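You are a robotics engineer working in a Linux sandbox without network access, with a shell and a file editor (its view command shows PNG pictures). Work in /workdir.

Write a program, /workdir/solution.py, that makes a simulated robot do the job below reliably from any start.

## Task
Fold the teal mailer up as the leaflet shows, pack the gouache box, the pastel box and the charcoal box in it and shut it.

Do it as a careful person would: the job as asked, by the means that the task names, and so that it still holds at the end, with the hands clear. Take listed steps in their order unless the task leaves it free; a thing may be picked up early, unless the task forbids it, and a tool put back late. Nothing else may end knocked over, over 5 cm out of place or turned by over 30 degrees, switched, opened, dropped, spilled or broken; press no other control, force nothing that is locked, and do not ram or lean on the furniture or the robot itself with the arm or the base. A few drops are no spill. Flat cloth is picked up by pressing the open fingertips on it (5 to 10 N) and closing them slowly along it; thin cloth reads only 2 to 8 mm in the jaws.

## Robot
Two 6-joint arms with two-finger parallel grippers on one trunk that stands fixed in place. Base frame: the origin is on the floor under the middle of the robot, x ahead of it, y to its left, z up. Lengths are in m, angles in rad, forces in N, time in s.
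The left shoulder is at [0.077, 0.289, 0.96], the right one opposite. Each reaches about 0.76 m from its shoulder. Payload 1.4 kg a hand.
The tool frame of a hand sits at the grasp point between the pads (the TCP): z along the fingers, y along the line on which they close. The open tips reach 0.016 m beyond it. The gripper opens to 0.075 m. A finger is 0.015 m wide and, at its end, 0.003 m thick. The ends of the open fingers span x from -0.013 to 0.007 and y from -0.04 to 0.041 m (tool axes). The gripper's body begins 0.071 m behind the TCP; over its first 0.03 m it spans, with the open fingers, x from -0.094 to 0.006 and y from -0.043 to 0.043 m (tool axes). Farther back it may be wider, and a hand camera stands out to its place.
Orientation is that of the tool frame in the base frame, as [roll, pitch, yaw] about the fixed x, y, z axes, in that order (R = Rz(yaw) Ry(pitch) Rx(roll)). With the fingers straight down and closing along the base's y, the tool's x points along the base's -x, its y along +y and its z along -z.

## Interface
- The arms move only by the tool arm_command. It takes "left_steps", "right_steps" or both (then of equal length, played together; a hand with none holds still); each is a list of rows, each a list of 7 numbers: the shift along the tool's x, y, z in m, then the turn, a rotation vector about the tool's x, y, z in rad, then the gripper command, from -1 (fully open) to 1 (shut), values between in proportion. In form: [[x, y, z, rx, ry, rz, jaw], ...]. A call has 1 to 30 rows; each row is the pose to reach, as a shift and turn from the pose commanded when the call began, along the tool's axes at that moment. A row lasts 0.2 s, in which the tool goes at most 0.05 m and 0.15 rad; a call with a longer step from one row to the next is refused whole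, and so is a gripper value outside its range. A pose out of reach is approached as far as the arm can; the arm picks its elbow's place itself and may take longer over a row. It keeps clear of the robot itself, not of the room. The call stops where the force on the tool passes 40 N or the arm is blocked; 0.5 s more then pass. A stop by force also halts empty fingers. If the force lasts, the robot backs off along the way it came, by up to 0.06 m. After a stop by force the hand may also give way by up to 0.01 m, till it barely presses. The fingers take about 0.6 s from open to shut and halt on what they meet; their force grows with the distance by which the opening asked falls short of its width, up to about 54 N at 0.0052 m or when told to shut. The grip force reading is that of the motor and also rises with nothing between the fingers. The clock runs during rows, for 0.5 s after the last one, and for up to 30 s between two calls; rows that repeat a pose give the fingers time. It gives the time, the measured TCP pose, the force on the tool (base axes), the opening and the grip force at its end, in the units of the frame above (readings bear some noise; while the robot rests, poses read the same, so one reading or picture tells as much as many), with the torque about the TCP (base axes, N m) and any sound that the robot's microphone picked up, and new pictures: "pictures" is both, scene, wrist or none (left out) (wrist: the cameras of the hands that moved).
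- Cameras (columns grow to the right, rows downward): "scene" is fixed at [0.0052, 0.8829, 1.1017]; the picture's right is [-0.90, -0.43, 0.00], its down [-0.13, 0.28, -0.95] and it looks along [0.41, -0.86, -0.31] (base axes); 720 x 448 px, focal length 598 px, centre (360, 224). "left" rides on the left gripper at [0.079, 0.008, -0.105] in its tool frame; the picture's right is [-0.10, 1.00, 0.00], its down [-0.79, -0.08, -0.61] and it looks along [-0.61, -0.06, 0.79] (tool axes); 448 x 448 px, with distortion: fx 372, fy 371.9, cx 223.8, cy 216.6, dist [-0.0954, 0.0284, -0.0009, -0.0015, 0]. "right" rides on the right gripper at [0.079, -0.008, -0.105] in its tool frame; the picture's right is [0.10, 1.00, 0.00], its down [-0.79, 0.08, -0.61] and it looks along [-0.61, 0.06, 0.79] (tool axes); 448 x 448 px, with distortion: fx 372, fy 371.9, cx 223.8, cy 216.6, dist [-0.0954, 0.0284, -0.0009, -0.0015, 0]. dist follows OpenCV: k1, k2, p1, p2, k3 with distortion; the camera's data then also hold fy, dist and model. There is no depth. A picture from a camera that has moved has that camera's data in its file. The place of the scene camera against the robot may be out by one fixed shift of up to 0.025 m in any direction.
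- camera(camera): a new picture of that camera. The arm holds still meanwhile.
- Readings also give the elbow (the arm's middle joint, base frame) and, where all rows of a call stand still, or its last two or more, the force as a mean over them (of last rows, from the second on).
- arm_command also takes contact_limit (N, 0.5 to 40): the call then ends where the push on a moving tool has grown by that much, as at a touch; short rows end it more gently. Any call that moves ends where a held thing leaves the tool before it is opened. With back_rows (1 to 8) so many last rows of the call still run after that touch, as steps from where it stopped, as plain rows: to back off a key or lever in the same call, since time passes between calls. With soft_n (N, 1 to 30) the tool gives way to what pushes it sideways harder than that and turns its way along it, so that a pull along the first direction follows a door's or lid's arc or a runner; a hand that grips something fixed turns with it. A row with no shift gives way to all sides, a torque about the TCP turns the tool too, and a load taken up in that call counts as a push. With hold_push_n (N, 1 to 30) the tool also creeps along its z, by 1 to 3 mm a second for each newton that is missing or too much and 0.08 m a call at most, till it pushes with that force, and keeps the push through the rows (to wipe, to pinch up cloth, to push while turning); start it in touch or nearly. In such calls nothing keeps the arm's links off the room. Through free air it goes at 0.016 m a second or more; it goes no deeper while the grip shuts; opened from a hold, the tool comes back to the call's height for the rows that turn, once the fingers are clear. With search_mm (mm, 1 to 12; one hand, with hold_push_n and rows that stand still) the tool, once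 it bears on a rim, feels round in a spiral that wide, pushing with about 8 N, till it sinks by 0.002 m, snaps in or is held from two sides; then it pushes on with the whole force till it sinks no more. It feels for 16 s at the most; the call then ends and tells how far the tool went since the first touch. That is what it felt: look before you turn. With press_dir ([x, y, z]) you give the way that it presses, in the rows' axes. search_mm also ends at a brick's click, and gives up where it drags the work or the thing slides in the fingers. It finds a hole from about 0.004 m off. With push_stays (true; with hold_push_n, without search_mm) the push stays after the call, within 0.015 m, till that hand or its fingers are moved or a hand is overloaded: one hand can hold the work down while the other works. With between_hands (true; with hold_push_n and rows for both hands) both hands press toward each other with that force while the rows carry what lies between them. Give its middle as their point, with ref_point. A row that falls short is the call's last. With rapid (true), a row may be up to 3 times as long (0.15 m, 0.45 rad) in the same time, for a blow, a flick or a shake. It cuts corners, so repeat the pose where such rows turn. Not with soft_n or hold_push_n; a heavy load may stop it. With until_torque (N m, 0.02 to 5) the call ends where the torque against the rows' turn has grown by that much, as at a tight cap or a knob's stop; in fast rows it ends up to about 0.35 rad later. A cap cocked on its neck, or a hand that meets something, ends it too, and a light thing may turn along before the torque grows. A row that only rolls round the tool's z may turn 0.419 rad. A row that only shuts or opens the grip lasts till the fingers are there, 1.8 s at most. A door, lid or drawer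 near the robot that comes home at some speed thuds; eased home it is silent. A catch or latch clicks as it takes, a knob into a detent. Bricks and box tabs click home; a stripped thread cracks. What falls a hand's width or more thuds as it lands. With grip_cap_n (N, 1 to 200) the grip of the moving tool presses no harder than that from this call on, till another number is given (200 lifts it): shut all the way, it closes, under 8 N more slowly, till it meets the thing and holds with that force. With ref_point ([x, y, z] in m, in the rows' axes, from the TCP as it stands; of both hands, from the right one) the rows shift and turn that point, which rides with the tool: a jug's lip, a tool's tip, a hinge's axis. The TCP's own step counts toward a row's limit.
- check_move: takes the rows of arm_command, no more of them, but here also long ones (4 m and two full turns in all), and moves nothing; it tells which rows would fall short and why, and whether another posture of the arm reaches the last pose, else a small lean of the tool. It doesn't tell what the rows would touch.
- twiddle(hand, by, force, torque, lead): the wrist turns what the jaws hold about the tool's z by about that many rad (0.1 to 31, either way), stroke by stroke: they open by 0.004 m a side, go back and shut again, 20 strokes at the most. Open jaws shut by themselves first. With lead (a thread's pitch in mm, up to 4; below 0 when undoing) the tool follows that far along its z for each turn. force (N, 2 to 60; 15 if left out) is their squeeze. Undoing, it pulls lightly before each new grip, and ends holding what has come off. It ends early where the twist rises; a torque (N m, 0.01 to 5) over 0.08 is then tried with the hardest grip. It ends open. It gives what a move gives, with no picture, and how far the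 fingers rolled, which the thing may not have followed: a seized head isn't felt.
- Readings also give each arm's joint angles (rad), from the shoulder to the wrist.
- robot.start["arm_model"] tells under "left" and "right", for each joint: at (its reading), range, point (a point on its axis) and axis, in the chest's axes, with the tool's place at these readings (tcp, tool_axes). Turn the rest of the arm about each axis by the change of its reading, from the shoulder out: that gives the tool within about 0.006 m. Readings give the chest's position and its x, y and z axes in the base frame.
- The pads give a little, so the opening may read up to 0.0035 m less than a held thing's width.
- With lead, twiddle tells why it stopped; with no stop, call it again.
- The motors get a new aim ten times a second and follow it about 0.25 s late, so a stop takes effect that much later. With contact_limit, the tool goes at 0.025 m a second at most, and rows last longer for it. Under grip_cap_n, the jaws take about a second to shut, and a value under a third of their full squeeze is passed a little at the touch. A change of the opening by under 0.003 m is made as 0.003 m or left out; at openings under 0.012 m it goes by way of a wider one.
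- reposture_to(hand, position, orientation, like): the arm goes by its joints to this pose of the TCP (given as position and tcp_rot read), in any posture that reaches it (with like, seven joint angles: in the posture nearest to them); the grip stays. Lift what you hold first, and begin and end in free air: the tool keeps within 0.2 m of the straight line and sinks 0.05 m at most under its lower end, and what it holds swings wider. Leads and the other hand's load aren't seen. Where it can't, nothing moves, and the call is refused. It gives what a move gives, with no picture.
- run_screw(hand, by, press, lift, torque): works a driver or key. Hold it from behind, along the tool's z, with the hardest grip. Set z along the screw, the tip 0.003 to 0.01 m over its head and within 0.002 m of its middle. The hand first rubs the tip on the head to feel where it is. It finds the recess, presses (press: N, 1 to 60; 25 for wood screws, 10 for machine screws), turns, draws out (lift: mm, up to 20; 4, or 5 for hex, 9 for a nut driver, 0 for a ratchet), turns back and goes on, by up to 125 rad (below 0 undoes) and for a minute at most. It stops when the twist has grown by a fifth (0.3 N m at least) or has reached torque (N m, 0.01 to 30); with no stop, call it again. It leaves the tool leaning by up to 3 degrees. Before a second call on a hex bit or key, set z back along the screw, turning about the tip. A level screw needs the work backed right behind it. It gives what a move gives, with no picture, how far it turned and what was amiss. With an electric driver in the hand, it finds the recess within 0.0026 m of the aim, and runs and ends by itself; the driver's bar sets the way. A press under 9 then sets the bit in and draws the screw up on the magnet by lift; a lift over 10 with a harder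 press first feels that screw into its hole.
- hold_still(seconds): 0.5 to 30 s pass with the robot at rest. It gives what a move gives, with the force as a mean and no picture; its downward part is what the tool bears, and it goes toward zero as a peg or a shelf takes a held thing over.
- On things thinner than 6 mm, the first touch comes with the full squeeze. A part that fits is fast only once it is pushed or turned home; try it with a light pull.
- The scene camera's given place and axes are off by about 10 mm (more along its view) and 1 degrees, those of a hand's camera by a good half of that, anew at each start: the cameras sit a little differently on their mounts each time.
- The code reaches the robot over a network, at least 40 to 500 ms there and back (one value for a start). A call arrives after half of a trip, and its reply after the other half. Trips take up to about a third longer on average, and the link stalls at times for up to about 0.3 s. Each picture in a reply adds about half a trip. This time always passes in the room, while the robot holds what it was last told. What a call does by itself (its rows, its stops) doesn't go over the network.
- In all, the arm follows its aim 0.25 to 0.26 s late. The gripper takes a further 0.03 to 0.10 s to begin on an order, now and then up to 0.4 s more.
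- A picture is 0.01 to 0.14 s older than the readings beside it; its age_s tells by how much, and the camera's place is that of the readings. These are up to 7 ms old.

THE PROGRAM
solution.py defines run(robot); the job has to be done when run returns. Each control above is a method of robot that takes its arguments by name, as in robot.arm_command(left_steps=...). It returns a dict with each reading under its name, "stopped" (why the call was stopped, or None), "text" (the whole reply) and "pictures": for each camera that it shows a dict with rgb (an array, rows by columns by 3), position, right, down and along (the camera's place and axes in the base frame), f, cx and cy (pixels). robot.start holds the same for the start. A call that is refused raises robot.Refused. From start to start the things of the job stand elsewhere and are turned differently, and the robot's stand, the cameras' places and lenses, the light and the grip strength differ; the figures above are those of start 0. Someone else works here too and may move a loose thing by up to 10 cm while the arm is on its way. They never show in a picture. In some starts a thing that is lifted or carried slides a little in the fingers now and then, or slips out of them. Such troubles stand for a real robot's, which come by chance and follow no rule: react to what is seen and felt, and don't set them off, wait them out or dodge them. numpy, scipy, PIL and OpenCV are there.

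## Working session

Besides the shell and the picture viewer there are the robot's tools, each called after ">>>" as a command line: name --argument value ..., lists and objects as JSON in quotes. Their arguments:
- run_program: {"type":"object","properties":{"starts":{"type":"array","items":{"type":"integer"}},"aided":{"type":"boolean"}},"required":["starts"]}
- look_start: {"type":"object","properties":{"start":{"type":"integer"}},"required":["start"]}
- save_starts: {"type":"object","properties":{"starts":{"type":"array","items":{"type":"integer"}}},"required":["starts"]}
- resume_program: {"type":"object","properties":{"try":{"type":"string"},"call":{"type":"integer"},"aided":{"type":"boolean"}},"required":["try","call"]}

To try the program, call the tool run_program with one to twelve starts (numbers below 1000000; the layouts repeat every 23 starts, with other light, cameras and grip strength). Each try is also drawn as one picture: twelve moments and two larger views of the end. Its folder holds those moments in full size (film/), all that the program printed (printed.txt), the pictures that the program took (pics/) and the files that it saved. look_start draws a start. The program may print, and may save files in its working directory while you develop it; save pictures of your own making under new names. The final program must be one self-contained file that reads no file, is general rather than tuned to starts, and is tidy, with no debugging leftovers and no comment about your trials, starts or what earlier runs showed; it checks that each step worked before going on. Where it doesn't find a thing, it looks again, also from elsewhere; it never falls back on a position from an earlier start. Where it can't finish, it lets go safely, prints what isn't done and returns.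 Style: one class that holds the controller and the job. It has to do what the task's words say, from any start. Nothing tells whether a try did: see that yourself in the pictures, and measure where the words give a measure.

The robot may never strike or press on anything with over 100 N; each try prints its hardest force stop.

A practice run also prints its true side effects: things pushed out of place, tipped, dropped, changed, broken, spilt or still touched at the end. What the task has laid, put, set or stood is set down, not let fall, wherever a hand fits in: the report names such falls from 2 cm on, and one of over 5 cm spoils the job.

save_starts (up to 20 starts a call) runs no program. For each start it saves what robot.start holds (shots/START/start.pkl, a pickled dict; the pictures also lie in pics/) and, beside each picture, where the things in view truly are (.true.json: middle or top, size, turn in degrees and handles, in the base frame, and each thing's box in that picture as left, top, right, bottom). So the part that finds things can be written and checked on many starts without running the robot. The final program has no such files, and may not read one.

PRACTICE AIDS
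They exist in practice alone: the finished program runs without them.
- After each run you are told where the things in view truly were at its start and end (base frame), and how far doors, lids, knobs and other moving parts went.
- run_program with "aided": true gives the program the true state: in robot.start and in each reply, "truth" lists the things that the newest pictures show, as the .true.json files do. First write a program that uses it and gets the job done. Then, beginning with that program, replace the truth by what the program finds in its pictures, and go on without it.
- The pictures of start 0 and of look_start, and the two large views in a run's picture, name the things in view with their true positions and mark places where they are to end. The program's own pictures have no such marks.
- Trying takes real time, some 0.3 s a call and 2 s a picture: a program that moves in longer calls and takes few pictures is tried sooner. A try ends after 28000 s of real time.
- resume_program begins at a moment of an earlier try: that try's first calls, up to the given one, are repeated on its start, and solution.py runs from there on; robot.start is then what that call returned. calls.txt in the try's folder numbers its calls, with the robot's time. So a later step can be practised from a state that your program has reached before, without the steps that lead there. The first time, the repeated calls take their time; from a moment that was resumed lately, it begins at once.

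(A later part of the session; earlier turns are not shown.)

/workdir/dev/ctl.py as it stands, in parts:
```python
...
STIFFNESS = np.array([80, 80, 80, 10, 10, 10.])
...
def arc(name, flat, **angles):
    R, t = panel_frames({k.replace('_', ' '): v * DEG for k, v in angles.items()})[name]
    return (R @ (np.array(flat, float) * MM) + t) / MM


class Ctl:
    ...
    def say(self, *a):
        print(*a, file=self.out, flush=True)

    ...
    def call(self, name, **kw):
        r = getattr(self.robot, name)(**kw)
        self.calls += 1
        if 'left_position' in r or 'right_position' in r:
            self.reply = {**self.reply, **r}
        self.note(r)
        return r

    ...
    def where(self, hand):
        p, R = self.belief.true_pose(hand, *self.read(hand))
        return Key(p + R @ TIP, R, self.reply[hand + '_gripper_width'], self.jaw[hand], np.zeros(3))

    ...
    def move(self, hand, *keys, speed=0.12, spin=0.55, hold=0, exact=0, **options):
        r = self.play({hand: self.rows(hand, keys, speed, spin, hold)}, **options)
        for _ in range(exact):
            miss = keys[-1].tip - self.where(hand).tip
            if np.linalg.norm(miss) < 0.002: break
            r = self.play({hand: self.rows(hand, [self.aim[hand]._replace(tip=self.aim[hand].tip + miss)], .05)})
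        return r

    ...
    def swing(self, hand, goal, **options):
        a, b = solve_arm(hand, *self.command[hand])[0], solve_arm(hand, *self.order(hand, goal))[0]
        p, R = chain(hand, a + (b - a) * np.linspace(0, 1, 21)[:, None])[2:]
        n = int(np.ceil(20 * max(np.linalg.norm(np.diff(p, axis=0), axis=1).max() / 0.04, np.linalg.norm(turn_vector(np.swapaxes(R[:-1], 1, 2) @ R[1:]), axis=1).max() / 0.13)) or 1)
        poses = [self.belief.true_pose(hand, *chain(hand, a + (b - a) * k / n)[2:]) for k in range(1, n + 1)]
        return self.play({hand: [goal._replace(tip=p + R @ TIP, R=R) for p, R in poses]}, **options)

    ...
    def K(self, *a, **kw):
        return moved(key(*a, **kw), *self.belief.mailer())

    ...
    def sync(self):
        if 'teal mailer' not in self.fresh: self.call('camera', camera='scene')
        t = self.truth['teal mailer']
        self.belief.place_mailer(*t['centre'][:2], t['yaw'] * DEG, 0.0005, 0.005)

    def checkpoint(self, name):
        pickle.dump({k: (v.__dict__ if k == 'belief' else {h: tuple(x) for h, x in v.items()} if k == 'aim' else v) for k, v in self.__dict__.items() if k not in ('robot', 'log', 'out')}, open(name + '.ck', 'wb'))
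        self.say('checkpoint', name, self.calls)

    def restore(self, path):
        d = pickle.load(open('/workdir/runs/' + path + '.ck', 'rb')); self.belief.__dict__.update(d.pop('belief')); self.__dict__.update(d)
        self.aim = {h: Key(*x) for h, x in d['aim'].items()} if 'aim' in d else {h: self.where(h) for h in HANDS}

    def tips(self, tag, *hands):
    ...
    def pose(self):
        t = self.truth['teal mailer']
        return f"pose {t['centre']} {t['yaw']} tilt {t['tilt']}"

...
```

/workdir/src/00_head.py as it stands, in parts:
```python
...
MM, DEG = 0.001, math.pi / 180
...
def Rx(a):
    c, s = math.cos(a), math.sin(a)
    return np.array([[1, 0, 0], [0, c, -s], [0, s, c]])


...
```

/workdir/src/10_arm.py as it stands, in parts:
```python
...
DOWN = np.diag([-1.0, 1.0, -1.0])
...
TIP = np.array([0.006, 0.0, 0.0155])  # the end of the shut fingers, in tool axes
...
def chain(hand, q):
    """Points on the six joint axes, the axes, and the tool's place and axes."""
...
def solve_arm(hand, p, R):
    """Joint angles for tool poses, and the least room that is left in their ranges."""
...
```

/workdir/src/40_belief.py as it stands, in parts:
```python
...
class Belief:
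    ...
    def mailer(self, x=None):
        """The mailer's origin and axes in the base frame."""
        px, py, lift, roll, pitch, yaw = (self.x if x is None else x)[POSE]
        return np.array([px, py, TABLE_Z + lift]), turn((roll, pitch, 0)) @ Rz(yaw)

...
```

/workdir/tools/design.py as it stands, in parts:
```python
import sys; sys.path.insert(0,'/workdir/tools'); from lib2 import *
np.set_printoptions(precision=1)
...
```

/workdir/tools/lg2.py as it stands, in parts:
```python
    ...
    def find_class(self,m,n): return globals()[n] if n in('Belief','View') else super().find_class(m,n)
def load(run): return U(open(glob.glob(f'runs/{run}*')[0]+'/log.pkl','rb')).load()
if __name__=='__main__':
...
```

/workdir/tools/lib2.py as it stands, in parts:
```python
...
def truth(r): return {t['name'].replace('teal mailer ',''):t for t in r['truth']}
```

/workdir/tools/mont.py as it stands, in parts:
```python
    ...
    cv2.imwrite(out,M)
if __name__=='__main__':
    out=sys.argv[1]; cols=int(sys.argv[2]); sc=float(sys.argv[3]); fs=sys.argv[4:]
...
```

```bash
cd /workdir; cat $(ls -d runs/* | tail -1)/log.txt
```

```text
push pose [0.417, 0.051, 0.742] -41.0 tilt 0
    left [-200.   55.   -0. 1000.] 0.04 [0.074 0.036 0.216] 45 expect [0.412 0.038] -33
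pushed #91 l:-193,36,1 A15,5,4 w0.0 g44 F4,6,3 | 5,-7,1 y4 t0 
push pose [0.414, 0.039, 0.742] -35.0 tilt 0
    right [-200.   55.   -0. 1000.] 0.04 [0.078 0.033 0.181] 50 expect [0.41  0.026] -27
pushed #98 r:-201,26,2 A102,27,-0 w0.0 g43 F-1,7,1 | 1,-15,2 y4 t0 
push pose [0.402, 0.02, 0.742] -29.0 tilt 0
    left [  82.  265. 1000.    0.] 0.16 [0.004 0.026 0.174] 48 expect [0.389 0.034] 0
pushed #105 l:-69,281,2 A22,26,-0 w0.0 g44 F2,1,2 | -24,-8,2 y25 t0 
push pose [0.376, 0.024, 0.742] -3.0 tilt 0
    left [   80.  -126.     0. -1000.] 0.06 [0.005 0.06  0.008] 47 expect [0.392 0.054] 8
pushed #110 l:105,-99,1 A-40,26,-4 w0.0 g43 F0,-5,3 | 4,19,2 y5 t0 
push pose [0.379, 0.054, 0.742] 4.0 tilt 0
    left [ -40.  300.   -0. 1000.] 0.029 [0.023 0.012 0.029] 45 expect [0.385 0.028] 2
pushed #115 l:-34,291,0 A0,0,4 w0.0 g44 F-3,2,4 | 2,-13,2 y0 t0 
push pose [0.384, 0.035, 0.742] 4.0 tilt 0
    left [   40.  -126.     0. -1000.] 0.026 [0.026 0.003 0.004] 42 expect [0.39  0.053] 8
pushed #120 l:47,-125,1 A-46,26,-3 w0.0 g43 F-5,-0,2 | 0,2,2 y0 t0 
push pose [0.381, 0.05, 0.742] 5.0 tilt 0
checkpoint w 123
press #126 r:L-46,-56,1 R-46,-133,-1 A-0,2,2 w75.0 g0 F1,1,9 | 0,0,2 y0 t0 
near #127 r:L-46,-59,1 R-46,-129,-1 A-0,2,2 w68.3 g2 F1,0,8 | 1,-2,2 y0 t0 
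grip #129 r:L-48,-60,-2 R-48,-127,-3 A0,1,2 w64.4 g16 F0,-2,22 | 1,-2,2 y0 t0 
roll #130 r:L-46,-56,-1 R-46,-112,33 A-0,0,-30 w63.7 g15 F-3,-6,22 | 1,-2,1 y0 t0 fw=33 
open #131 r:L-45,-57,2 R-46,-122,42 A-0,1,-32 w74.3 g0 F0,1,10 | 1,-2,2 y0 t0 fw=10 
press #137 l:L-2,311,0 R-2,234,3 A0,2,-2 w75.0 g0 F-1,-1,8 | 0,0,2 y0 t0 
near #138 l:L-2,308,0 R-2,239,3 A0,2,-2 w66.2 g2 F-1,0,7 | -1,2,2 y0 t0 
grip #140 l:L-2,304,-1 R-2,240,1 A0,2,-2 w62.6 g16 F-0,6,21 | -1,2,2 y0 t0 
roll #141 l:L-2,291,31 R-1,240,1 A0,1,31 w57.5 g14 F-3,4,23 | 0,2,2 y0 t0 tf=34 
open #142 l:L-2,305,44 R-1,241,2 A-0,2,33 w74.3 g0 F3,1,8 | 0,2,2 y0 t0 tf=11 
end #143 | 0,0,2 y0 t0 
pose [0.381, 0.05, 0.742] 5.0 tilt 0
checkpoint p 143
```

```bash
cd /workdir; cat > dev/e22.py <<'E'
def exp(c):
    c.restore('030_start1/p')
    L = lambda v, z, push=0, roll=-45, u=-15: c.K(0, (u, v, z), (0, 0, roll), 0, .97, push)
    R = lambda v, z, push=0, roll=55, u=25: c.K(0, (u, v, z), (0, 0, roll), 0, .97, push)
    c.swing('left', L(40, 50)); c.move('left', L(40, 12)); c.move('left', L(40, 3, 15), speed=.03); c.tips('hold', 'left')
    c.swing('right', R(-145, 45)); c.move('right', R(-145, 12)); c.move('right', R(-145, 4), speed=.03, hold=1, exact=1); c.tips('low', 'right')
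    c.move('right', R(-118, 4), speed=.04, pictures='scene'); c.tips('in', 'right')
    c.move('right', R(-108, 18), R(-98, 33), speed=.06, pictures='scene'); c.tips('up', 'right')
    A = lambda a, push=0: R(*arc('front', (0, -111, -1.5), front=a)[1:], push)
    for angles in ((55, 70, 90), (105, 120, 135), (150, 165)):
        c.move('right', *map(A, angles), speed=.06, pictures='scene'); c.tips(f'a{angles[-1]}', 'right', 'left')
    c.move('right', A(180, 15), speed=.03, pictures='scene'); c.tips('flat', 'right')
    c.move('left', L(60, 40), L(150, 60), L(320, 60), L(320, 12)); c.sync()
    c.checkpoint('f')
    L = lambda v, z, roll=-55, u=0: c.K(0, (u, v, z), (0, 0, roll), 0, .97)
    c.move('left', L(320, 15)); c.move('left', L(320, 4), speed=.03, hold=1, exact=1); c.tips('low', 'left')
    for v, z in ((280, 5), (200, 8), (130, 10), (99, 39)):
        c.move('left', L(v, z), speed=.06, pictures='scene'); c.tips(f'v{v}', 'left')
    B = lambda a: L(*arc('back', (0, 114, -1.5), back=a)[1:])
    for angles in ((60, 75, 90), (105, 120), (135, 150)):
        c.move('left', *map(B, angles), speed=.06, pictures='scene'); c.tips(f'b{angles[-1]}', 'left', 'right')
    c.move('left', *map(B, (130, 110, 90, 70)), L(130, 60), speed=.1, pictures='scene'); c.tips('back', 'left')
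    c.move('right', R(-10, 30), R(-50, 80), R(-120, 90), speed=.08, pictures='scene'); c.tips('off', 'right')
    c.call('hold_still', seconds=10); c.call('camera', camera='scene'); c.tips('10s'); c.say(c.pose()); c.checkpoint('b')
E
./mk dev/e22.py
```

```text
(no output)
```

>>> resume_program --try "030_start1" --call 143 --aided true

```text
start 1: the program ran to its end; ended at 326 s after 27 calls; force stops 2, the hardest at 41 N; side effects: wheel segment green was pushed out of place; wheel segment violet was pushed out of place; gift box front is still touched; gift box flap is still touched; picture: runs/031_start1/film.png
truly, at the start (base frame, m): teal mailer middle [0.419, 0.068, 0.741], turned -85.0 degrees; gouache box middle [0.509, -0.245, 0.748], turned -118.0 degrees; teal mailer inside top [0.423, 0.069, 0.743], turned -85.0 degrees; pastel box middle [0.284, -0.202, 0.748], turned 100.0 degrees; charcoal box middle [0.386, -0.265, 0.748], turned -82.0 degrees; teal mailer front wall middle [0.328, 0.06, 0.741], turned to 0.0 degrees (shut 90.0, open 0.0); teal mailer right inner wall middle [0.439, -0.136, 0.741], turned to 0.0 degrees (shut 90.0, open 0.0); teal mailer right front ear middle [0.34, -0.061, 0.741], turned to -0.0 degrees (shut 90.0, open 0.0); teal mailer right wall top middle [0.435, -0.1, 0.741], turned to 0.0 degrees (shut 90.0, open 0.0); teal mailer left front ear middle [0.317, 0.18, 0.741], turned to -0.0 degrees (shut 90.0, open 0.0); teal mailer right outer wall middle [0.432, -0.063, 0.741], turned to -0.0 degrees (shut 90.0, open 0.0); teal mailer left outer wall middle [0.407, 0.2, 0.741], turned to -0.0 degrees (shut 90.0, open 0.0); teal mailer right back ear middle [0.522, -0.044, 0.741], turned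 to 0.0 degrees (shut 90.0, open 0.0); teal mailer left wall top middle [0.404, 0.236, 0.741], turned to 0.0 degrees (shut 90.0, open 0.0); teal mailer back wall middle [0.512, 0.077, 0.741], turned to -0.0 degrees (shut 90.0, open 0.0); leaflet middle [0.694, -0.328, 0.873], turned -90.0 degrees
truly, at the end (base frame, m): teal mailer middle [0.384, 0.047, 0.779], turned 12.0 degrees; gouache box middle [0.509, -0.245, 0.748], turned -118.0 degrees; pastel box middle [0.284, -0.202, 0.748], turned 100.0 degrees; charcoal box middle [0.386, -0.265, 0.748], turned -82.0 degrees; teal mailer lid middle [0.352, 0.195, 0.793], turned to 73.3 degrees (shut 90.0, open 0.0); teal mailer front wall middle [0.399, -0.03, 0.821], turned to 29.7 degrees (shut 90.0, open 0.0); teal mailer tuck flap middle [0.341, 0.241, 0.866], turned to -2.0 degrees (shut 90.0, open 0.0); teal mailer right front ear middle [0.518, -0.004, 0.824], turned to 0.0 degrees (shut 90.0, open 0.0); teal mailer back wall middle [0.366, 0.134, 0.753], turned to 1.8 degrees (shut 90.0, open 0.0); teal mailer right lid wing middle [0.462, 0.219, 0.795], turned to -1.4 degrees (shut 90.0, open 0.0); teal mailer left lid wing middle [0.243, 0.173, 0.79], turned to -1.4 degrees (shut 90.0, open 0.0); teal mailer right back ear middle [0.485, 0.158, 0.757], turned to 0.3 degrees (shut 90.0, open 0.0); teal mailer left front ear middle [0.28, -0.055, 0.817], turned to 0.0 degrees (shut 90.0, open 0.0); green segment middle [0.405, 0.366, 0.752], turned 95.0 degrees; violet segment middle [0.345, 0.374, 0.752], turned -91.0 degrees; teal mailer left back ear middle [0.248, 0.108, 0.75], turned to 0.8 degrees (shut 90.0, open 0.0)
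truly, parts that move: teal mailer front wall turns from 90 (shut) to 0 (open) degrees: 0 at the start, -0.1 to 57 on the way, 29.7 at the end; teal mailer right inner wall turns from 90 (shut) to 0 (open) degrees: 0 at the start, 0 to 0 on the way, -0 at the end; teal mailer right front ear turns from 90 (shut) to 0 (open) degrees: -0 at the start, -0 to 0.1 on the way, 0 at the end; teal mailer right wall top turns from 90 (shut) to 0 (open) degrees: 0 at the start, 0 to 0 on the way, 0 at the end; teal mailer left front ear turns from 90 (shut) to 0 (open) degrees: -0 at the start, -0 to -0 on the way, 0 at the end; teal mailer right outer wall turns from 90 (shut) to 0 (open) degrees: -0 at the start, -0.4 to 1.1 on the way, -0.4 at the end; teal mailer left outer wall turns from 90 (shut) to 0 (open) degrees: -0 at the start, -0.1 to 1.1 on the way, 0.9 at the end; teal mailer right back ear turns from 90 (shut) to 0 (open) degrees: 0 at the start, 0 to 0.3 on the way, 0.3 at the end
```

```bash
cd /workdir; cat $(ls -d runs/* | tail -1)/log.txt
```

```text
hold #146 l:-17,47,1 A0,-0,-43 w0.0 g44 F-3,2,20 | 0,0,1 y0 t0 
low #149 r:26,-146,5 A-0,0,55 w0.0 g40 F-2,-0,1 | 0,0,1 y0 t0 
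in #150 r:25,-118,2 A-0,-0,55 w0.0 g40 F3,-1,-2 | 0,0,1 y0 t0 
up #151 r:25,-112,20 A-1,-1,52 w0.0 g40 F2,-5,-2 | 0,0,2 y0 t0 fw=24 
a90 #152 r:28,-81,38 A-2,-1,51 w0.0 g40 F4,-6,-2 l:-17,48,1 A1,-0,-43 w0.0 g44 F-1,2,17 | 2,2,4 y1 t2 bw=2 fw=50 
a135 #153 r:32,-54,20 A-4,-0,50 w0.0 g40 F-2,-9,0 l:-17,49,3 A1,-1,-44 w0.0 g44 F0,5,18 | 2,4,9 y2 t7 bw=8 low=1 row=1 
a165 #154 r:37,-45,2 A-4,-1,50 w0.0 g40 F-3,-13,3 l:-17,52,1 A1,-1,-43 w0.0 g44 F1,6,18 | 5,8,3 y4 t1 bw=1 fw=57 
flat #155 r:36,-46,-4 A-4,-1,50 w0.0 g40 F-4,-16,22 | 5,8,3 y4 t1 
checkpoint f 156
low #159 l:-0,319,6 A-0,-0,-55 w0.0 g45 F-5,-3,5 | 0,7,2 y1 t0 fw=29 row=0 
v280 #160 l:2,288,3 A-0,1,-54 w0.0 g43 F1,4,-1 | 1,-3,3 y1 t1 fw=36 tf=14 
v200 #161 l:2,207,5 A0,1,-54 w0.0 g44 F2,3,-1 | -1,-32,15 y1 t6 bw=9 fw=46 l=9 tf=21 
v130 #162 l:5,181,2 A4,-0,-47 w0.0 g43 F-5,36,13 | -2,-40,9 y1 t7 bw=7 fw=52 l=10 tf=55 
STOP 163 stopped in row 2 (left hand): the force on the tool passed its limit at 41 N (the readings are from after the stop); the commanded pose is now the measured one []
v99 #163 l:7,188,4 A3,1,-44 w0.0 g0 F-0,4,2 | 1,-46,10 y1 t8 bw=9 fw=50 l=12 tf=47 
STOP 164 stopped in row 14 (right hand): the force on the tool passed its limit at 40 N (the readings are from after the stop); the commanded pose is now the measured one []
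b90 #164 l:13,71,76 A3,1,-58 w0.0 g0 F1,1,-2 r:44,-121,4 A-15,-2,50 w0.0 g0 F6,-1,-3 | 7,-67,15 y5 t10 bw=7 fw=40 l=86 tf=-3 
b120 #165 l:0,34,53 A0,0,-55 w0.0 g0 F-1,4,3 r:46,-126,3 A-16,-2,50 w0.0 g0 F0,-2,-0 | 8,-74,13 y5 t10 bw=10 fw=42 l=112 
b150 #166 l:1,13,40 A-0,-0,-56 w0.0 g0 F-6,7,7 r:46,-127,3 A-16,-2,50 w0.0 g0 F0,-2,0 | 9,-75,12 y5 t10 fw=44 l=136 
back #167 l:-0,127,61 A-1,1,-55 w0.0 g0 F-3,-1,1 | 7,-64,21 y5 t10 bw=2 fw=31 llw=-1 l=65 rlw=-1 
off #168 r:23,-121,83 A-0,-1,54 w0.0 g0 F1,0,-1 | -1,-37,39 y1 t17 fw=30 l=73 tf=-2 
10s #170 | -1,-37,39 y1 t17 
pose [0.384, 0.047, 0.779] 12.0 tilt 17
checkpoint b 170
```

```bash
cd /workdir; cat tools/mont.py; cat > tools/pics.py <<'E'
import sys; sys.path.insert(0,'/workdir/tools'); from lib2 import *
import __main__
def load(run=None):
    d=sorted(glob.glob(f'/workdir/runs/{run or ""}*'))[-1]
    return pickle.load(open(d+'/log.pkl','rb'))
if __name__=='__main__':
    # pics.py run cam crop(x0,y0,x1,y1) zoom cols calls...
    run,cam,crop,zoom,cols=sys.argv[1:6]; calls=list(map(int,sys.argv[6:])); x0,y0,x1,y1=map(int,crop.split(',')); ims=[]
    for n,r,x in load(run):
        if cam in r.get('pictures',{}) and (n in calls or not calls):
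            im=cv2.resize(np.asarray(r['pictures'][cam]['rgb'])[y0:y1,x0:x1],None,fx=float(zoom),fy=float(zoom),interpolation=cv2.INTER_CUBIC)
            cv2.putText(im,str(n),(3,15),0,.5,(255,0,0),2); ims.append(im)
    cols=int(cols); ims+=[ims[0]*0]*(-len(ims)%cols)
    cv2.imwrite('/workdir/view/a.png',np.vstack([np.hstack(ims[i:i+cols]) for i in range(0,len(ims),cols)])[...,::-1])
E
python3 tools/pics.py 031 scene 150,100,500,400 1.2 3 150 151 152 153 154 155 160 161 162
```

```text
import sys, cv2, numpy as np
def mont(files, out, cols, scale=1.0, labels=None):
    ims=[cv2.imread(f) if isinstance(f,str) else f for f in files]
    h=max(i.shape[0] for i in ims); w=max(i.shape[1] for i in ims)
    rows=(len(ims)+cols-1)//cols
    M=np.zeros((rows*h,cols*w,3),np.uint8)
    for k,i in enumerate(ims):
        i=i.copy()
        if labels: cv2.putText(i,str(labels[k]),(5,22),cv2.FONT_HERSHEY_SIMPLEX,0.7,(0,0,255),2)
        M[k//cols*h:k//cols*h+i.shape[0],k%cols*w:k%cols*w+i.shape[1]]=i
    if scale!=1: M=cv2.resize(M,None,fx=scale,fy=scale,interpolation=cv2.INTER_AREA if scale<1 else cv2.INTER_CUBIC)
    cv2.imwrite(out,M)
if __name__=='__main__':
    out=sys.argv[1]; cols=int(sys.argv[2]); sc=float(sys.argv[3]); fs=sys.argv[4:]
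    mont(fs,out,cols,sc,[f.split('/')[-1][:-4] for f in fs])
```

View /workdir/view/a.png

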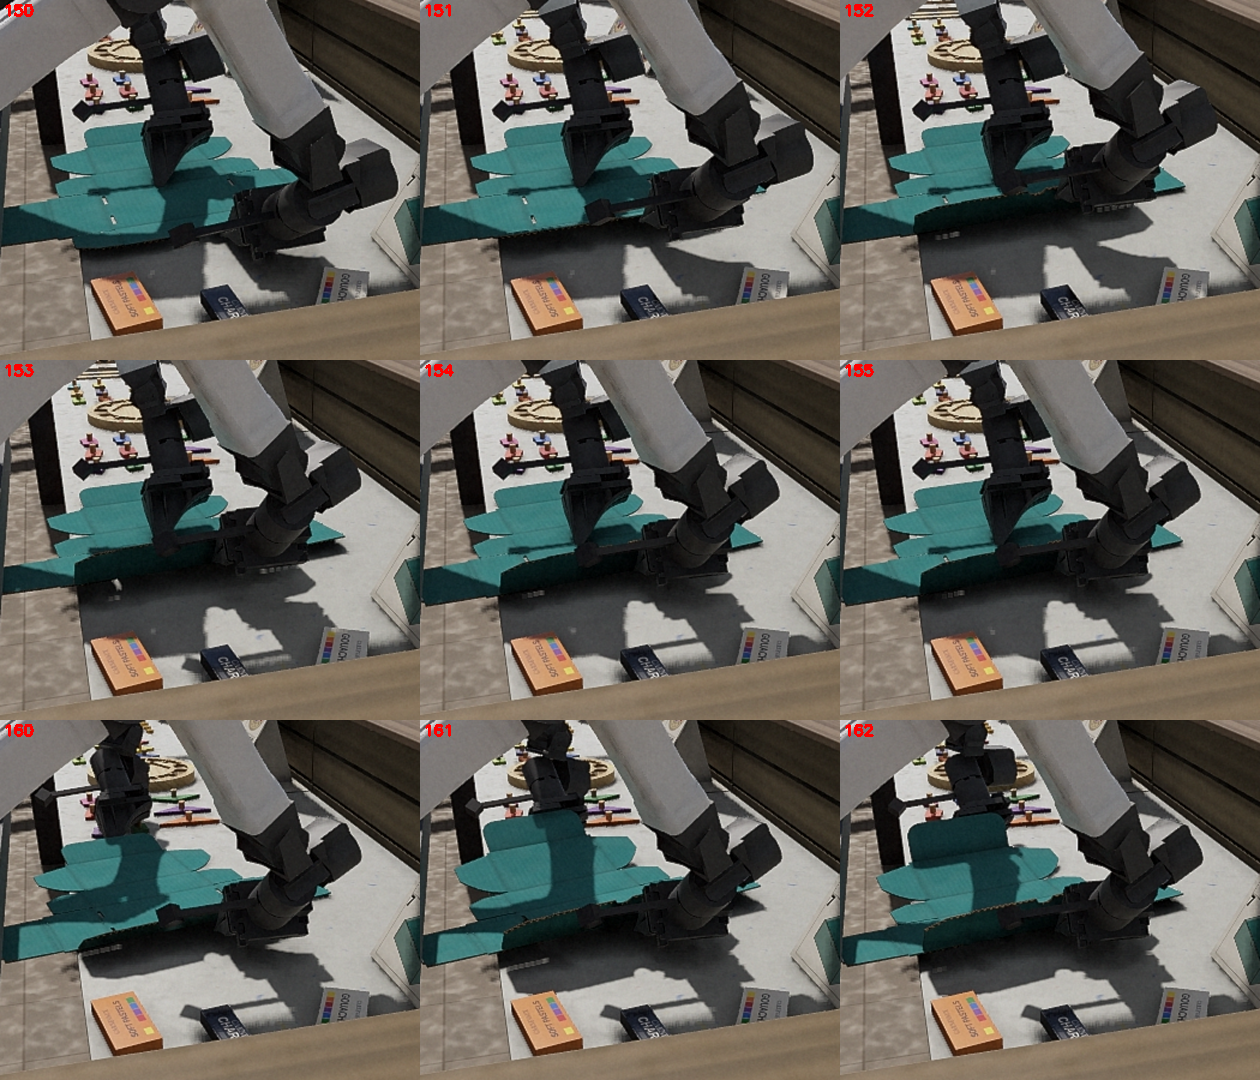

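```bash
cd /workdir; python3 - <<'E'
import sys; sys.path.insert(0,'tools'); from pics import *
import re
for run in ('031','029'):
  L=load(run)
  for n,r,x in L:
    h='right' if run=='031' else 'left'
    if (run=='031' and 149<=n<=155) or (run=='029' and n in (93,94,95,103,104,105,108,109,110)):
        T=truth(r); print(n, np.array(r[h+'_ft_force']), np.array(r[h+'_wrist_torque']), T.get('front wall',{}).get('now'))
print([r for n,r,x in L if n==94][0]['text'][:900])
E
sed -n 149,153p runs/031_start1/calls.txt | cut -c1-300
```

```text
149 [-1.8 -0.2  0.7] [-0.02  0.02  0.  ] 10.2
150 [ 3.3 -0.4 -1.8] [0.02 0.   0.07] 10.2
151 [ 2.4 -5.  -1.9] [ 0.04 -0.05  0.07] 24.4
152 [ 4.2 -5.7 -2.4] [-0.03 -0.01  0.07] 50.1
153 [-1.  -9.5  0.5] [-0.1  -0.01  0.03] 50.1
154 [ -2.  -13.2   2.8] [-0.04 -0.03  0.11] 57.0
155 [ -2.6 -16.4  22.5] [ 0.   -0.08 -0.22] 56.4
93 [-1.1 -2.3 21.8] [ 0.55 -0.17  0.04] 0.1
94 [-3.6 -3.5 21.5] [ 0.69 -0.14  0.23] 31.5
95 [-2.7 -0.3 13.5] [ 0.24 -0.04  0.07] 9.5
103 [-1.5 -3.  21.6] [ 0.61 -0.15  0.  ] 13.4
104 [-3.3 -3.6 24. ] [ 0.64 -0.26  0.13] 46.3
105 [-2.9 -0.9 13.5] [ 0.17 -0.01  0.07] 18.3
108 [-0.3 -2.3 22.7] [ 0.62 -0.17 -0.01] 15.7
109 [-3.6 -2.1 22.6] [ 0.54 -0.22  0.1 ] 48.7
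110 [-0.3 -3.  14.7] [ 0.27 -0.02  0.06] 20.2
time: 166.3
left_position: [0.3286, 0.0152, 0.7693]
left_tcp_rot: [-2.656, 0.045, 2.447]
left_ft_force: [-3.6, -3.5, 21.5]
left_wrist_torque: [0.69, -0.14, 0.23]
left_gripper_width: 0.0633
left_grasp_force: 15.9
left_joint angles: [0.623, 0.848, 0.0, 1.562, 0.723, 1.084, -0.08]
left_elbow: [0.2369, 0.1731, 1.1351]
right_position: [0.2882, -0.3638, 0.9363]
right_tcp_rot: [3.136, 0.051, 3.14]
right_ft_force: [1.2, -1.1, 0.4]
right_wrist_torque: [0.02, 0.04, -0.01]
right_gripper_width: 0.0
right_grasp_force: 42.7
right_joint angles: [-0.241, 0.0, 0.0, 1.993, 1.101, 1.553, -0.237]
right_elbow: [0.079, -0.3051, 1.2241]
left joints allow a turn about the tool's z of: [1.92, -2.269]
chest position: [-0.0002, 0.0, 0.9601]
chest axes: [[1.0, 0.0, 0.0003], [0.0, 1.0, 0.0001], [-0.0003, -0.0001, 1.0]]
149 274.8 s arm_command
150 276.4 s arm_command
151 278.1 s arm_command
152 280.0 s arm_command
153 282.1 s arm_command
```

```bash
cd /workdir
cat >> dev/ctl.py <<'E'

    def stiffness(self, hand, k):
        points, axes, _, _ = chain(hand, solve_arm(hand, k.tip - k.R @ TIP, k.R)[0])
        J = np.cross(axes, k.tip - points)
        return np.linalg.inv(J.T @ (J / STIFFNESS[:, None]))

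    def trace(self, hand, steps, speed=.06, gain=.7, tag=None, also=(), **options):
        extra = np.zeros(3)
        for n, (k, Q) in enumerate(steps):
            Q = self.belief.mailer()[1] @ Q
            r = self.move(hand, k._replace(force=k.force + Q @ extra), speed=speed, pictures='scene' if tag and n % 2 == (len(steps) - 1) % 2 else 'none', **options)
            miss = k.tip - self.where(hand).tip
            if tag and n % 2 == (len(steps) - 1) % 2: self.tips(f'{tag}{n} m{(miss @ Q / MM).round()} x{extra.round()}', hand, *also)
            if r['stopped']: raise RuntimeError('stopped')
            extra = np.clip(extra + gain * Q.T @ self.stiffness(hand, k) @ miss, -12, 12)
E
cat > dev/e22.py <<'E'
def moment(a): return .007 * min(a, 10.4 + .35 * a)

def exp(c):
    c.restore('030_start1/p')
    L = lambda v, z, push=0, roll=-45, u=-25: c.K(0, (u, v, z), (0, 0, roll), 0, .97, push)
    R = lambda v, z, push=0, roll=55, u=28: c.K(0, (u, v, z), (0, 0, roll), 0, .97, push)
    c.swing('left', L(-5, 50)); c.move('left', L(-5, 12)); c.move('left', L(-5, 3, 20), speed=.03); c.tips('hold', 'left')
    c.swing('right', R(-145, 45)); c.move('right', R(-145, 12)); c.move('right', R(-145, 4), speed=.03, hold=1, exact=1); c.tips('low', 'right')
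    c.move('right', R(-116, 5), speed=.04, pictures='scene'); c.tips('in', 'right')
    Q = lambda a: Rx(-a * DEG)
    F = lambda a, s=.052: Q(a)[:, 2] * moment(a) / s
    steps = [(R(-109, 18, F(25, .066)), Q(25)), (R(-99, 33, F(40, .06)), Q(40))]
    steps += [(R(*arc('front', (0, -111, -1.5), front=a)[1:], F(a)), Q(a)) for a in (55, 70, 85, 100, 115, 130, 145, 160)]
    c.trace('right', steps, tag='f', also=['left'])
    c.move('left', L(20, 20), L(60, 50), L(315, 60, roll=-42), L(315, 12, roll=-42), pictures='scene'); c.tips('left off', 'right'); c.sync()
    c.checkpoint('f')
    L = lambda v, z, push=0, roll=-55, u=0: c.K(0, (u, v, z), (0, 0, roll), 0, .97, push)
    c.move('left', L(315, 4, roll=-42), speed=.03, hold=1, exact=1); c.tips('low', 'left')
    c.move('left', L(290, 5, roll=-42), speed=.04, pictures='scene'); c.tips('in', 'left')
    Q = lambda a: Rx(a * DEG)
    steps = [(L(278, 30, roll=-48), Q(10)), (L(262, 60), Q(20)), (L(245, 100), Q(30))]
    for v, a, lid in ((275, 27, 15), (241, 36, 16), (216, 45, 16), (190, 55, 15), (150, 68, 8), (114, 80, 0), (114, 95, 0), (114, 110, 0), (114, 125, 0), (114, 140, 0), (114, 152, 0)):
        p = arc('tuck' if v > 241 else 'lid' if v > 126 else 'back', (0, v, -1.5), back=a, lid=lid, tuck=13)
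        steps.append((L(*p[1:], Q(a)[:, 2] * moment(a) / (v - 59) / MM), Q(a)))
    c.trace('left', steps, tag='b', also=['right'])
    B = lambda a: L(*arc('back', (0, 114, -1.5), back=a)[1:])
    c.move('left', *map(B, (130, 110, 90, 70)), L(130, 60), speed=.1, pictures='scene'); c.tips('back', 'left')
    c.move('right', R(-15, 35), R(-50, 80), R(-120, 90), speed=.08, pictures='scene'); c.tips('off', 'right')
    c.call('hold_still', seconds=10); c.call('camera', camera='scene'); c.tips('10s'); c.say(c.pose()); c.checkpoint('b')
E
./mk dev/e22.py
```

```text
(no output)
```

>>> resume_program --try "030_start1" --call 143 --aided true

```text
start 1: the program ran to its end; ended at 318 s after 34 calls; force stops 1, the hardest at 40 N; side effects: gift box front is still touched; gift box lid is still touched; gift box flap is still touched; picture: runs/032_start1/film.png
truly, at the start (base frame, m): teal mailer middle [0.419, 0.068, 0.741], turned -85.0 degrees; gouache box middle [0.509, -0.245, 0.748], turned -118.0 degrees; teal mailer inside top [0.423, 0.069, 0.743], turned -85.0 degrees; pastel box middle [0.284, -0.202, 0.748], turned 100.0 degrees; charcoal box middle [0.386, -0.265, 0.748], turned -82.0 degrees; teal mailer front wall middle [0.328, 0.06, 0.741], turned to 0.0 degrees (shut 90.0, open 0.0); teal mailer right inner wall middle [0.439, -0.136, 0.741], turned to 0.0 degrees (shut 90.0, open 0.0); teal mailer right front ear middle [0.34, -0.061, 0.741], turned to -0.0 degrees (shut 90.0, open 0.0); teal mailer right wall top middle [0.435, -0.1, 0.741], turned to 0.0 degrees (shut 90.0, open 0.0); teal mailer left front ear middle [0.317, 0.18, 0.741], turned to -0.0 degrees (shut 90.0, open 0.0); teal mailer right outer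 wall middle [0.432, -0.063, 0.741], turned to -0.0 degrees (shut 90.0, open 0.0); teal mailer left outer wall middle [0.407, 0.2, 0.741], turned to -0.0 degrees (shut 90.0, open 0.0); teal mailer right back ear middle [0.522, -0.044, 0.741], turned to 0.0 degrees (shut 90.0, open 0.0); teal mailer left wall top middle [0.404, 0.236, 0.741], turned to 0.0 degrees (shut 90.0, open 0.0); teal mailer back wall middle [0.512, 0.077, 0.741], turned to -0.0 degrees (shut 90.0, open 0.0); leaflet middle [0.694, -0.328, 0.873], turned -90.0 degrees
truly, at the end (base frame, m): teal mailer middle [0.392, 0.037, 0.741], turned 13.0 degrees; gouache box middle [0.509, -0.245, 0.748], turned -118.0 degrees; teal mailer inside top [0.391, 0.041, 0.743], turned 13.0 degrees; pastel box middle [0.284, -0.202, 0.748], turned 100.0 degrees; charcoal box middle [0.386, -0.265, 0.748], turned -82.0 degrees; teal mailer lid middle [0.384, 0.071, 0.805], turned to 113.7 degrees (shut 90.0, open 0.0); teal mailer front wall middle [0.399, 0.004, 0.764], turned to 137.1 degrees (shut 90.0, open 0.0); teal mailer back wall middle [0.375, 0.111, 0.771], turned to 60.8 degrees (shut 90.0, open 0.0); teal mailer tuck flap middle [0.402, -0.008, 0.829], turned to -32.4 degrees (shut 90.0, open 0.0); teal mailer right front ear middle [0.518, 0.026, 0.767], turned to -9.5 degrees (shut 90.0, open 0.0); teal mailer right lid wing middle [0.493, 0.095, 0.805], turned to 0.1 degrees (shut 90.0, open 0.0); teal mailer right outer wall middle [0.52, 0.066, 0.742], turned to 0.5 degrees (shut 90.0, open 0.0); teal mailer right back ear middle [0.494, 0.137, 0.77], turned to 0.3 degrees (shut 90.0, open 0.0); teal mailer left lid wing middle [0.275, 0.046, 0.805], turned to 0.2 degrees (shut 90.0, open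 0.0); teal mailer left back ear middle [0.257, 0.084, 0.77], turned to 0.1 degrees (shut 90.0, open 0.0); teal mailer left front ear middle [0.282, -0.026, 0.767], turned to -9.5 degrees (shut 90.0, open 0.0)
truly, parts that move: teal mailer front wall turns from 90 (shut) to 0 (open) degrees: 0 at the start, 0 to 147.3 on the way, 137.1 at the end; teal mailer right inner wall turns from 90 (shut) to 0 (open) degrees: 0 at the start, 0 to 0 on the way, -0 at the end; teal mailer right front ear turns from 90 (shut) to 0 (open) degrees: -0 at the start, -24.4 to -0 on the way, -9.5 at the end; teal mailer right wall top turns from 90 (shut) to 0 (open) degrees: 0 at the start, -0.2 to 0 on the way, -0.2 at the end; teal mailer left front ear turns from 90 (shut) to 0 (open) degrees: -0 at the start, -24.4 to -0 on the way, -9.5 at the end; teal mailer right outer wall turns from 90 (shut) to 0 (open) degrees: -0 at the start, -0 to 0.8 on the way, 0.5 at the end; teal mailer left outer wall turns from 90 (shut) to 0 (open) degrees: -0 at the start, -0 to 0.3 on the way, 0.2 at the end; teal mailer right back ear turns from 90 (shut) to 0 (open) degrees: 0 at the start, 0 to 0.3 on the way, 0.3 at the end
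EXC
```

```bash
cd /workdir; cat $(ls -d runs/* | tail -1)/log.txt
```

```text
hold #146 l:-28,4,-0 A0,-0,-42 w0.0 g43 F-1,1,23 | 0,0,1 y0 t0 
low #149 r:28,-145,5 A-0,0,55 w0.0 g40 F-2,-0,1 | 0,0,1 y0 t0 
in #150 r:28,-118,3 A-0,-0,55 w0.0 g40 F-2,-1,2 | 0,0,1 y0 t0 
f1 m[0. 3. 7.] x[0. 1. 0.] #152 r:28,-106,29 A-1,-1,55 w0.0 g40 F-7,-5,0 l:-29,3,0 A0,-1,-43 w0.0 g44 F-0,2,22 | 0,0,1 y0 t0 fw=34 
f3 m[-0. -6.  2.] x[0. 2. 1.] #154 r:28,-79,43 A0,-0,55 w0.0 g40 F1,-5,-3 l:-29,3,0 A0,-1,-43 w0.0 g44 F-1,1,23 | 0,0,1 y0 t0 fw=63 
f5 m[ 3. -3. -3.] x[-0. -1. -0.] #156 r:25,-50,50 A0,-0,55 w0.0 g40 F-1,-4,-1 l:-29,3,0 A0,-1,-43 w0.0 g44 F-1,2,22 | 0,0,1 y0 t0 fw=100 
f7 m[ 2.  3. -1.] x[-0. -1. -3.] #158 r:26,-25,45 A0,-0,55 w0.0 g41 F-2,-4,3 l:-29,3,0 A0,-1,-43 w0.0 g44 F-0,1,22 | 0,0,1 y0 t0 fw=127 
f9 m[ 2. -0. 11.] x[ 0. -1. -2.] #160 r:26,-15,33 A-0,-1,56 w0.0 g40 F-2,-7,11 l:-29,3,-0 A0,-1,-43 w0.0 g44 F-1,1,23 | 0,0,1 y0 t0 fw=142 lfe=-14 rfe=-14 
left off #161 r:26,-10,32 A0,-0,56 w0.0 g40 F-4,-3,10 | 0,5,1 y0 t0 fw=143 
checkpoint f 161
low #163 l:1,315,5 A0,0,-42 w0.0 g44 F-1,0,1 | 0,0,1 y0 t0 lfe=-16 rfe=-16 
in #164 l:-2,298,3 A0,0,-41 w0.0 g44 F3,5,-2 | 0,1,1 y0 t0 
b1 m[-1. -3.  2.] x[ 1. -3.  1.] #166 l:1,265,59 A0,0,-54 w0.0 g44 F2,6,-2 r:27,-14,32 A0,0,56 w0.0 g40 F-4,-4,10 | 1,-0,1 y0 t0 bw=6 lfe=-17 l=9 rfe=-17 tf=27 
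b3 m[-1.  3. -3.] x[ 0. -2.  2.] #168 l:1,222,136 A0,-0,-56 w0.0 g44 F3,2,-2 r:27,-14,32 A0,0,56 w0.0 g40 F-3,-4,9 | 2,-1,1 y0 t0 bw=29 fw=144 lfe=-18 l=13 rfe=-18 tf=18 
b5 m[ -1.  -9. -16.] x[ 0. -1.  1.] #170 l:1,148,144 A1,-1,-58 w0.0 g44 F3,6,4 r:27,-14,32 A0,0,56 w0.0 g41 F-3,-3,9 | 2,-1,1 y0 t0 bw=32 l=43 tf=14 
b7 m[-2.  1.  5.] x[ 0. -3. -1.] #172 l:2,97,83 A-0,1,-53 w0.0 g44 F2,5,2 r:27,-14,32 A0,0,56 w0.0 g40 F-3,-4,10 | 2,-1,1 y0 t0 bw=41 l=68 
b9 m[ 1. -7.  4.] x[ 0. -7.  2.] #174 l:-1,61,64 A0,-1,-56 w0.0 g44 F1,11,8 r:33,-20,31 A-1,0,56 w0.0 g40 F-2,-6,10 | 6,-11,1 y5 t0 bw=51 fw=146 lfe=-20 l=109 rfe=-21 tf=1 
b11 m[-0. -2. 15.] x[  1. -11.  12.] #176 l:0,41,59 A2,-3,-55 w0.0 g43 F-2,17,27 r:36,-25,30 A-1,-0,55 w0.0 g40 F-1,-8,9 | 8,-19,1 y6 t0 bw=60 fw=147 lfe=-24 l=117 rfe=-24 tf=-48 
STOP 177 stopped in row 2 (left hand): the force on the tool passed its limit at 40 N (the readings are from after the stop); the commanded pose is now the measured one []
Traceback (most recent call last):
  File "solution.py", line 715, in run
    try: exp(c)
         ~~~^^^
  File "solution.py", line 705, in exp
    c.trace('left', steps, tag='b', also=['right'])
    ~~~~~~~^^^^^^^^^^^^^^^^^^^^^^^^^^^^^^^^^^^^^^^^
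  File "solution.py", line 679, in trace
    if r['stopped']: raise RuntimeError('stopped')
                     ^^^^^^^^^^^^^^^^^^^^^^^^^^^^^
RuntimeError: stopped
```

```bash
cd /workdir
cat > dev/e23.py <<'E'
def moment(a): return .007 * min(a, 10.4 + .35 * a)

def exp(c):
    c.restore('032_start1/f')
    R = lambda v, z, push=0, roll=55, u=28: c.K(0, (u, v, z), (0, 0, roll), 0, .97, push)
    L = lambda v, z, push=0, roll=-55, w=45, u=0: c.K(-1, (u, v, z), (0, 0, roll), w, None if w else .97, push)
    c.move('left', L(315, 5, roll=-42, w=0), speed=.03, hold=1, exact=1); c.tips('low', 'left')
    c.move('left', L(288, 6, roll=-42, w=0), speed=.04, pictures='scene'); c.tips('in', 'left')
    c.move('left', L(272, 46, roll=-48, w=0), L(268, 48), speed=.05, pictures='scene'); c.tips('open', 'left')
    for v in (235, 205, 175, 145, 118):
        c.move('left', L(v, 48), speed=.06, pictures='scene'); c.tips(f'v{v}', 'left')
    Q = lambda a: Rx(a * DEG)
    steps = []
    for v, a in ((120, 48), (116, 60), (114, 75), (114, 90), (114, 105), (114, 120), (114, 133), (114, 146)):
        p = arc('back', (0, v, -1.5), back=a)
        steps.append((L(*p[1:], Q(a)[:, 2] * moment(a) / (v - 59) / MM, w=45 if a < 100 else 20), Q(a)))
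    c.trace('left', steps, tag='b', also=['right'])
    B = lambda a: L(*arc('back', (0, 114, -1.5), back=a)[1:], w=20)
    c.move('left', *map(B, (130, 110, 90, 70)), L(130, 60, w=20), speed=.1, pictures='scene'); c.tips('back', 'left')
    c.move('right', R(-25, 45), R(-60, 75), R(-120, 90), speed=.08, pictures='scene'); c.tips('off', 'right')
    c.call('hold_still', seconds=20); c.call('camera', camera='scene'); c.tips('20s'); c.say(c.pose()); c.checkpoint('b')
E
./mk dev/e23.py
```

```text
(no output)
```

>>> resume_program --try "032_start1" --call 161 --aided true

```text
start 1: the program ran to its end; ended at 345 s after 20 calls; force stops 0; side effects: none; picture: runs/033_start1/film.png
truly, at the start (base frame, m): teal mailer middle [0.419, 0.068, 0.741], turned -85.0 degrees; gouache box middle [0.509, -0.245, 0.748], turned -118.0 degrees; teal mailer inside top [0.423, 0.069, 0.743], turned -85.0 degrees; pastel box middle [0.284, -0.202, 0.748], turned 100.0 degrees; charcoal box middle [0.386, -0.265, 0.748], turned -82.0 degrees; teal mailer front wall middle [0.328, 0.06, 0.741], turned to 0.0 degrees (shut 90.0, open 0.0); teal mailer right inner wall middle [0.439, -0.136, 0.741], turned to 0.0 degrees (shut 90.0, open 0.0); teal mailer right front ear middle [0.34, -0.061, 0.741], turned to -0.0 degrees (shut 90.0, open 0.0); teal mailer right wall top middle [0.435, -0.1, 0.741], turned to 0.0 degrees (shut 90.0, open 0.0); teal mailer left front ear middle [0.317, 0.18, 0.741], turned to -0.0 degrees (shut 90.0, open 0.0); teal mailer right outer wall middle [0.432, -0.063, 0.741], turned to -0.0 degrees (shut 90.0, open 0.0); teal mailer left outer wall middle [0.407, 0.2, 0.741], turned to -0.0 degrees (shut 90.0, open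 0.0); teal mailer right back ear middle [0.522, -0.044, 0.741], turned to 0.0 degrees (shut 90.0, open 0.0); teal mailer left wall top middle [0.404, 0.236, 0.741], turned to 0.0 degrees (shut 90.0, open 0.0); teal mailer back wall middle [0.512, 0.077, 0.741], turned to -0.0 degrees (shut 90.0, open 0.0); leaflet middle [0.694, -0.328, 0.873], turned -90.0 degrees
truly, at the end (base frame, m): teal mailer middle [0.382, 0.062, 0.742], turned 6.0 degrees; gouache box middle [0.509, -0.245, 0.748], turned -118.0 degrees; pastel box middle [0.284, -0.202, 0.748], turned 100.0 degrees; charcoal box middle [0.386, -0.265, 0.748], turned -82.0 degrees; teal mailer lid middle [0.369, 0.18, 0.85], turned to -0.1 degrees (shut 90.0, open 0.0); teal mailer back wall middle [0.374, 0.136, 0.771], turned to 61.1 degrees (shut 90.0, open 0.0); teal mailer front wall middle [0.389, 0.002, 0.775], turned to 87.6 degrees (shut 90.0, open 0.0); teal mailer right lid wing middle [0.481, 0.192, 0.851], turned to 0.1 degrees (shut 90.0, open 0.0); teal mailer tuck flap middle [0.365, 0.215, 0.93], turned to 14.5 degrees (shut 90.0, open 0.0); teal mailer left lid wing middle [0.258, 0.168, 0.851], turned to 0.2 degrees (shut 90.0, open 0.0); teal mailer right front ear middle [0.51, 0.01, 0.773], turned to -10.6 degrees (shut 90.0, open 0.0); teal mailer right back ear middle [0.495, 0.15, 0.769], turned to -1.4 degrees (shut 90.0, open 0.0); teal mailer left back ear middle [0.254, 0.123, 0.769], turned to -1.4 degrees (shut 90.0, open 0.0); teal mailer left front ear middle [0.27, -0.017, 0.773], turned to -10.6 degrees (shut 90.0, open 0.0); teal mailer right outer wall middle [0.514, 0.076, 0.742], turned to 0.1 degrees (shut 90.0, open 0.0); teal mailer left outer wall middle [0.251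, 0.047, 0.741], turned to -0.0 degrees (shut 90.0, open 0.0)
truly, parts that move: teal mailer front wall turns from 90 (shut) to 0 (open) degrees: 0 at the start, 0 to 146.7 on the way, 87.6 at the end; teal mailer right inner wall turns from 90 (shut) to 0 (open) degrees: 0 at the start, 0 to 0 on the way, -0 at the end; teal mailer right front ear turns from 90 (shut) to 0 (open) degrees: -0 at the start, -24.4 to -0 on the way, -10.6 at the end; teal mailer right wall top turns from 90 (shut) to 0 (open) degrees: 0 at the start, -0.2 to 0 on the way, -0.1 at the end; teal mailer left front ear turns from 90 (shut) to 0 (open) degrees: -0 at the start, -23.6 to -0 on the way, -10.6 at the end; teal mailer right outer wall turns from 90 (shut) to 0 (open) degrees: -0 at the start, -0 to 0.8 on the way, 0.1 at the end; teal mailer left outer wall turns from 90 (shut) to 0 (open) degrees: -0 at the start, -0 to 0.3 on the way, -0 at the end; teal mailer right back ear turns from 90 (shut) to 0 (open) degrees: 0 at the start, -1.4 to 0 on the way, -1.4 at the end
```

```bash
cd /workdir; cat $(ls -d runs/* | tail -1)/log.txt
```

```text
low #162 l:0,317,5 A0,0,-42 w0.0 g44 F-1,-0,0 | 0,0,1 y0 t0 lfe=-16 rfe=-16 
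in #163 l:-1,298,3 A-0,0,-41 w0.0 g44 F0,5,-1 | 0,0,1 y0 t0 
open #164 l:L2,302,7 R1,274,44 A-0,1,-53 w44.4 g0 F-3,-2,2 | 1,-0,1 y0 t0 bw=6 lfe=-17 l=7 rfe=-17 tf=21 
v235 #165 l:L0,275,8 R0,248,45 A0,1,-53 w44.4 g0 F-1,8,1 | 1,-0,1 y0 t0 l=10 tf=34 
v205 #166 l:L2,238,8 R1,211,45 A-0,0,-54 w44.4 g0 F5,2,-3 | 9,-10,1 y1 t0 bw=14 fw=145 lfe=-20 l=13 rfe=-20 tf=24 
v175 #167 l:L1,208,7 R1,181,45 A1,-0,-54 w44.4 g0 F2,4,-2 | 9,-9,1 y1 t0 bw=20 tf=21 
v145 #168 l:L0,176,7 R1,149,44 A0,-0,-54 w44.4 g0 F-0,3,-4 | 9,-9,1 y1 t0 bw=30 lfe=-21 l=11 rfe=-21 tf=15 
v118 #169 l:L0,151,6 R1,124,44 A0,-1,-54 w44.4 g0 F2,3,-2 | 8,-9,1 y1 t0 bw=37 l=9 
b1 m[-1. -3. -0.] x[ 0. -2. -0.] #171 l:L0,118,14 R1,92,52 A0,-0,-56 w44.4 g0 F-2,7,3 r:34,-19,30 A-1,1,56 w0.0 g40 F-3,-6,9 | 8,-9,1 y1 t0 bw=52 fw=146 lfe=-22 l=1 rfe=-22 
b3 m[-1.  4.  1.] x[ 0. -3.  1.] #173 l:L1,90,14 R0,63,52 A0,0,-55 w44.4 g0 F0,4,-1 r:34,-19,30 A-1,1,56 w0.0 g40 F-1,-6,10 | 8,-9,1 y2 t0 bw=78 
b5 m[ 2.  7. -0.] x[-0. -0. -1.] #175 l:L-2,50,27 R-2,37,45 A-0,0,-53 w20.0 g0 F-3,5,3 r:34,-19,30 A-1,1,56 w0.0 g40 F-2,-5,9 | 8,-9,1 y2 t0 bw=108 lfe=-24 l=-0 rfe=-24 
b7 m[2. 5. 4.] x[-0.  1. -2.] #177 l:L-2,35,17 R-1,22,35 A1,-1,-54 w20.2 g0 F-4,9,9 r:34,-19,30 A-1,1,56 w0.0 g40 F-3,-5,9 | 8,-9,1 y2 t0 bw=135 
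back #178 l:L-0,144,43 R-0,131,61 A-0,0,-55 w20.2 g0 F-5,-3,2 | 8,-9,1 y2 t0 bw=63 lbe=-1 rbe=-1 
off #179 r:27,-119,86 A0,-1,55 w0.0 g40 F1,0,-0 | 8,-9,1 y2 t0 bw=61 fw=88 lfe=-11 rfe=-11 
20s #181 | 8,-9,1 y2 t0 
pose [0.39, 0.047, 0.741] 7.0 tilt 0
checkpoint b 181
```

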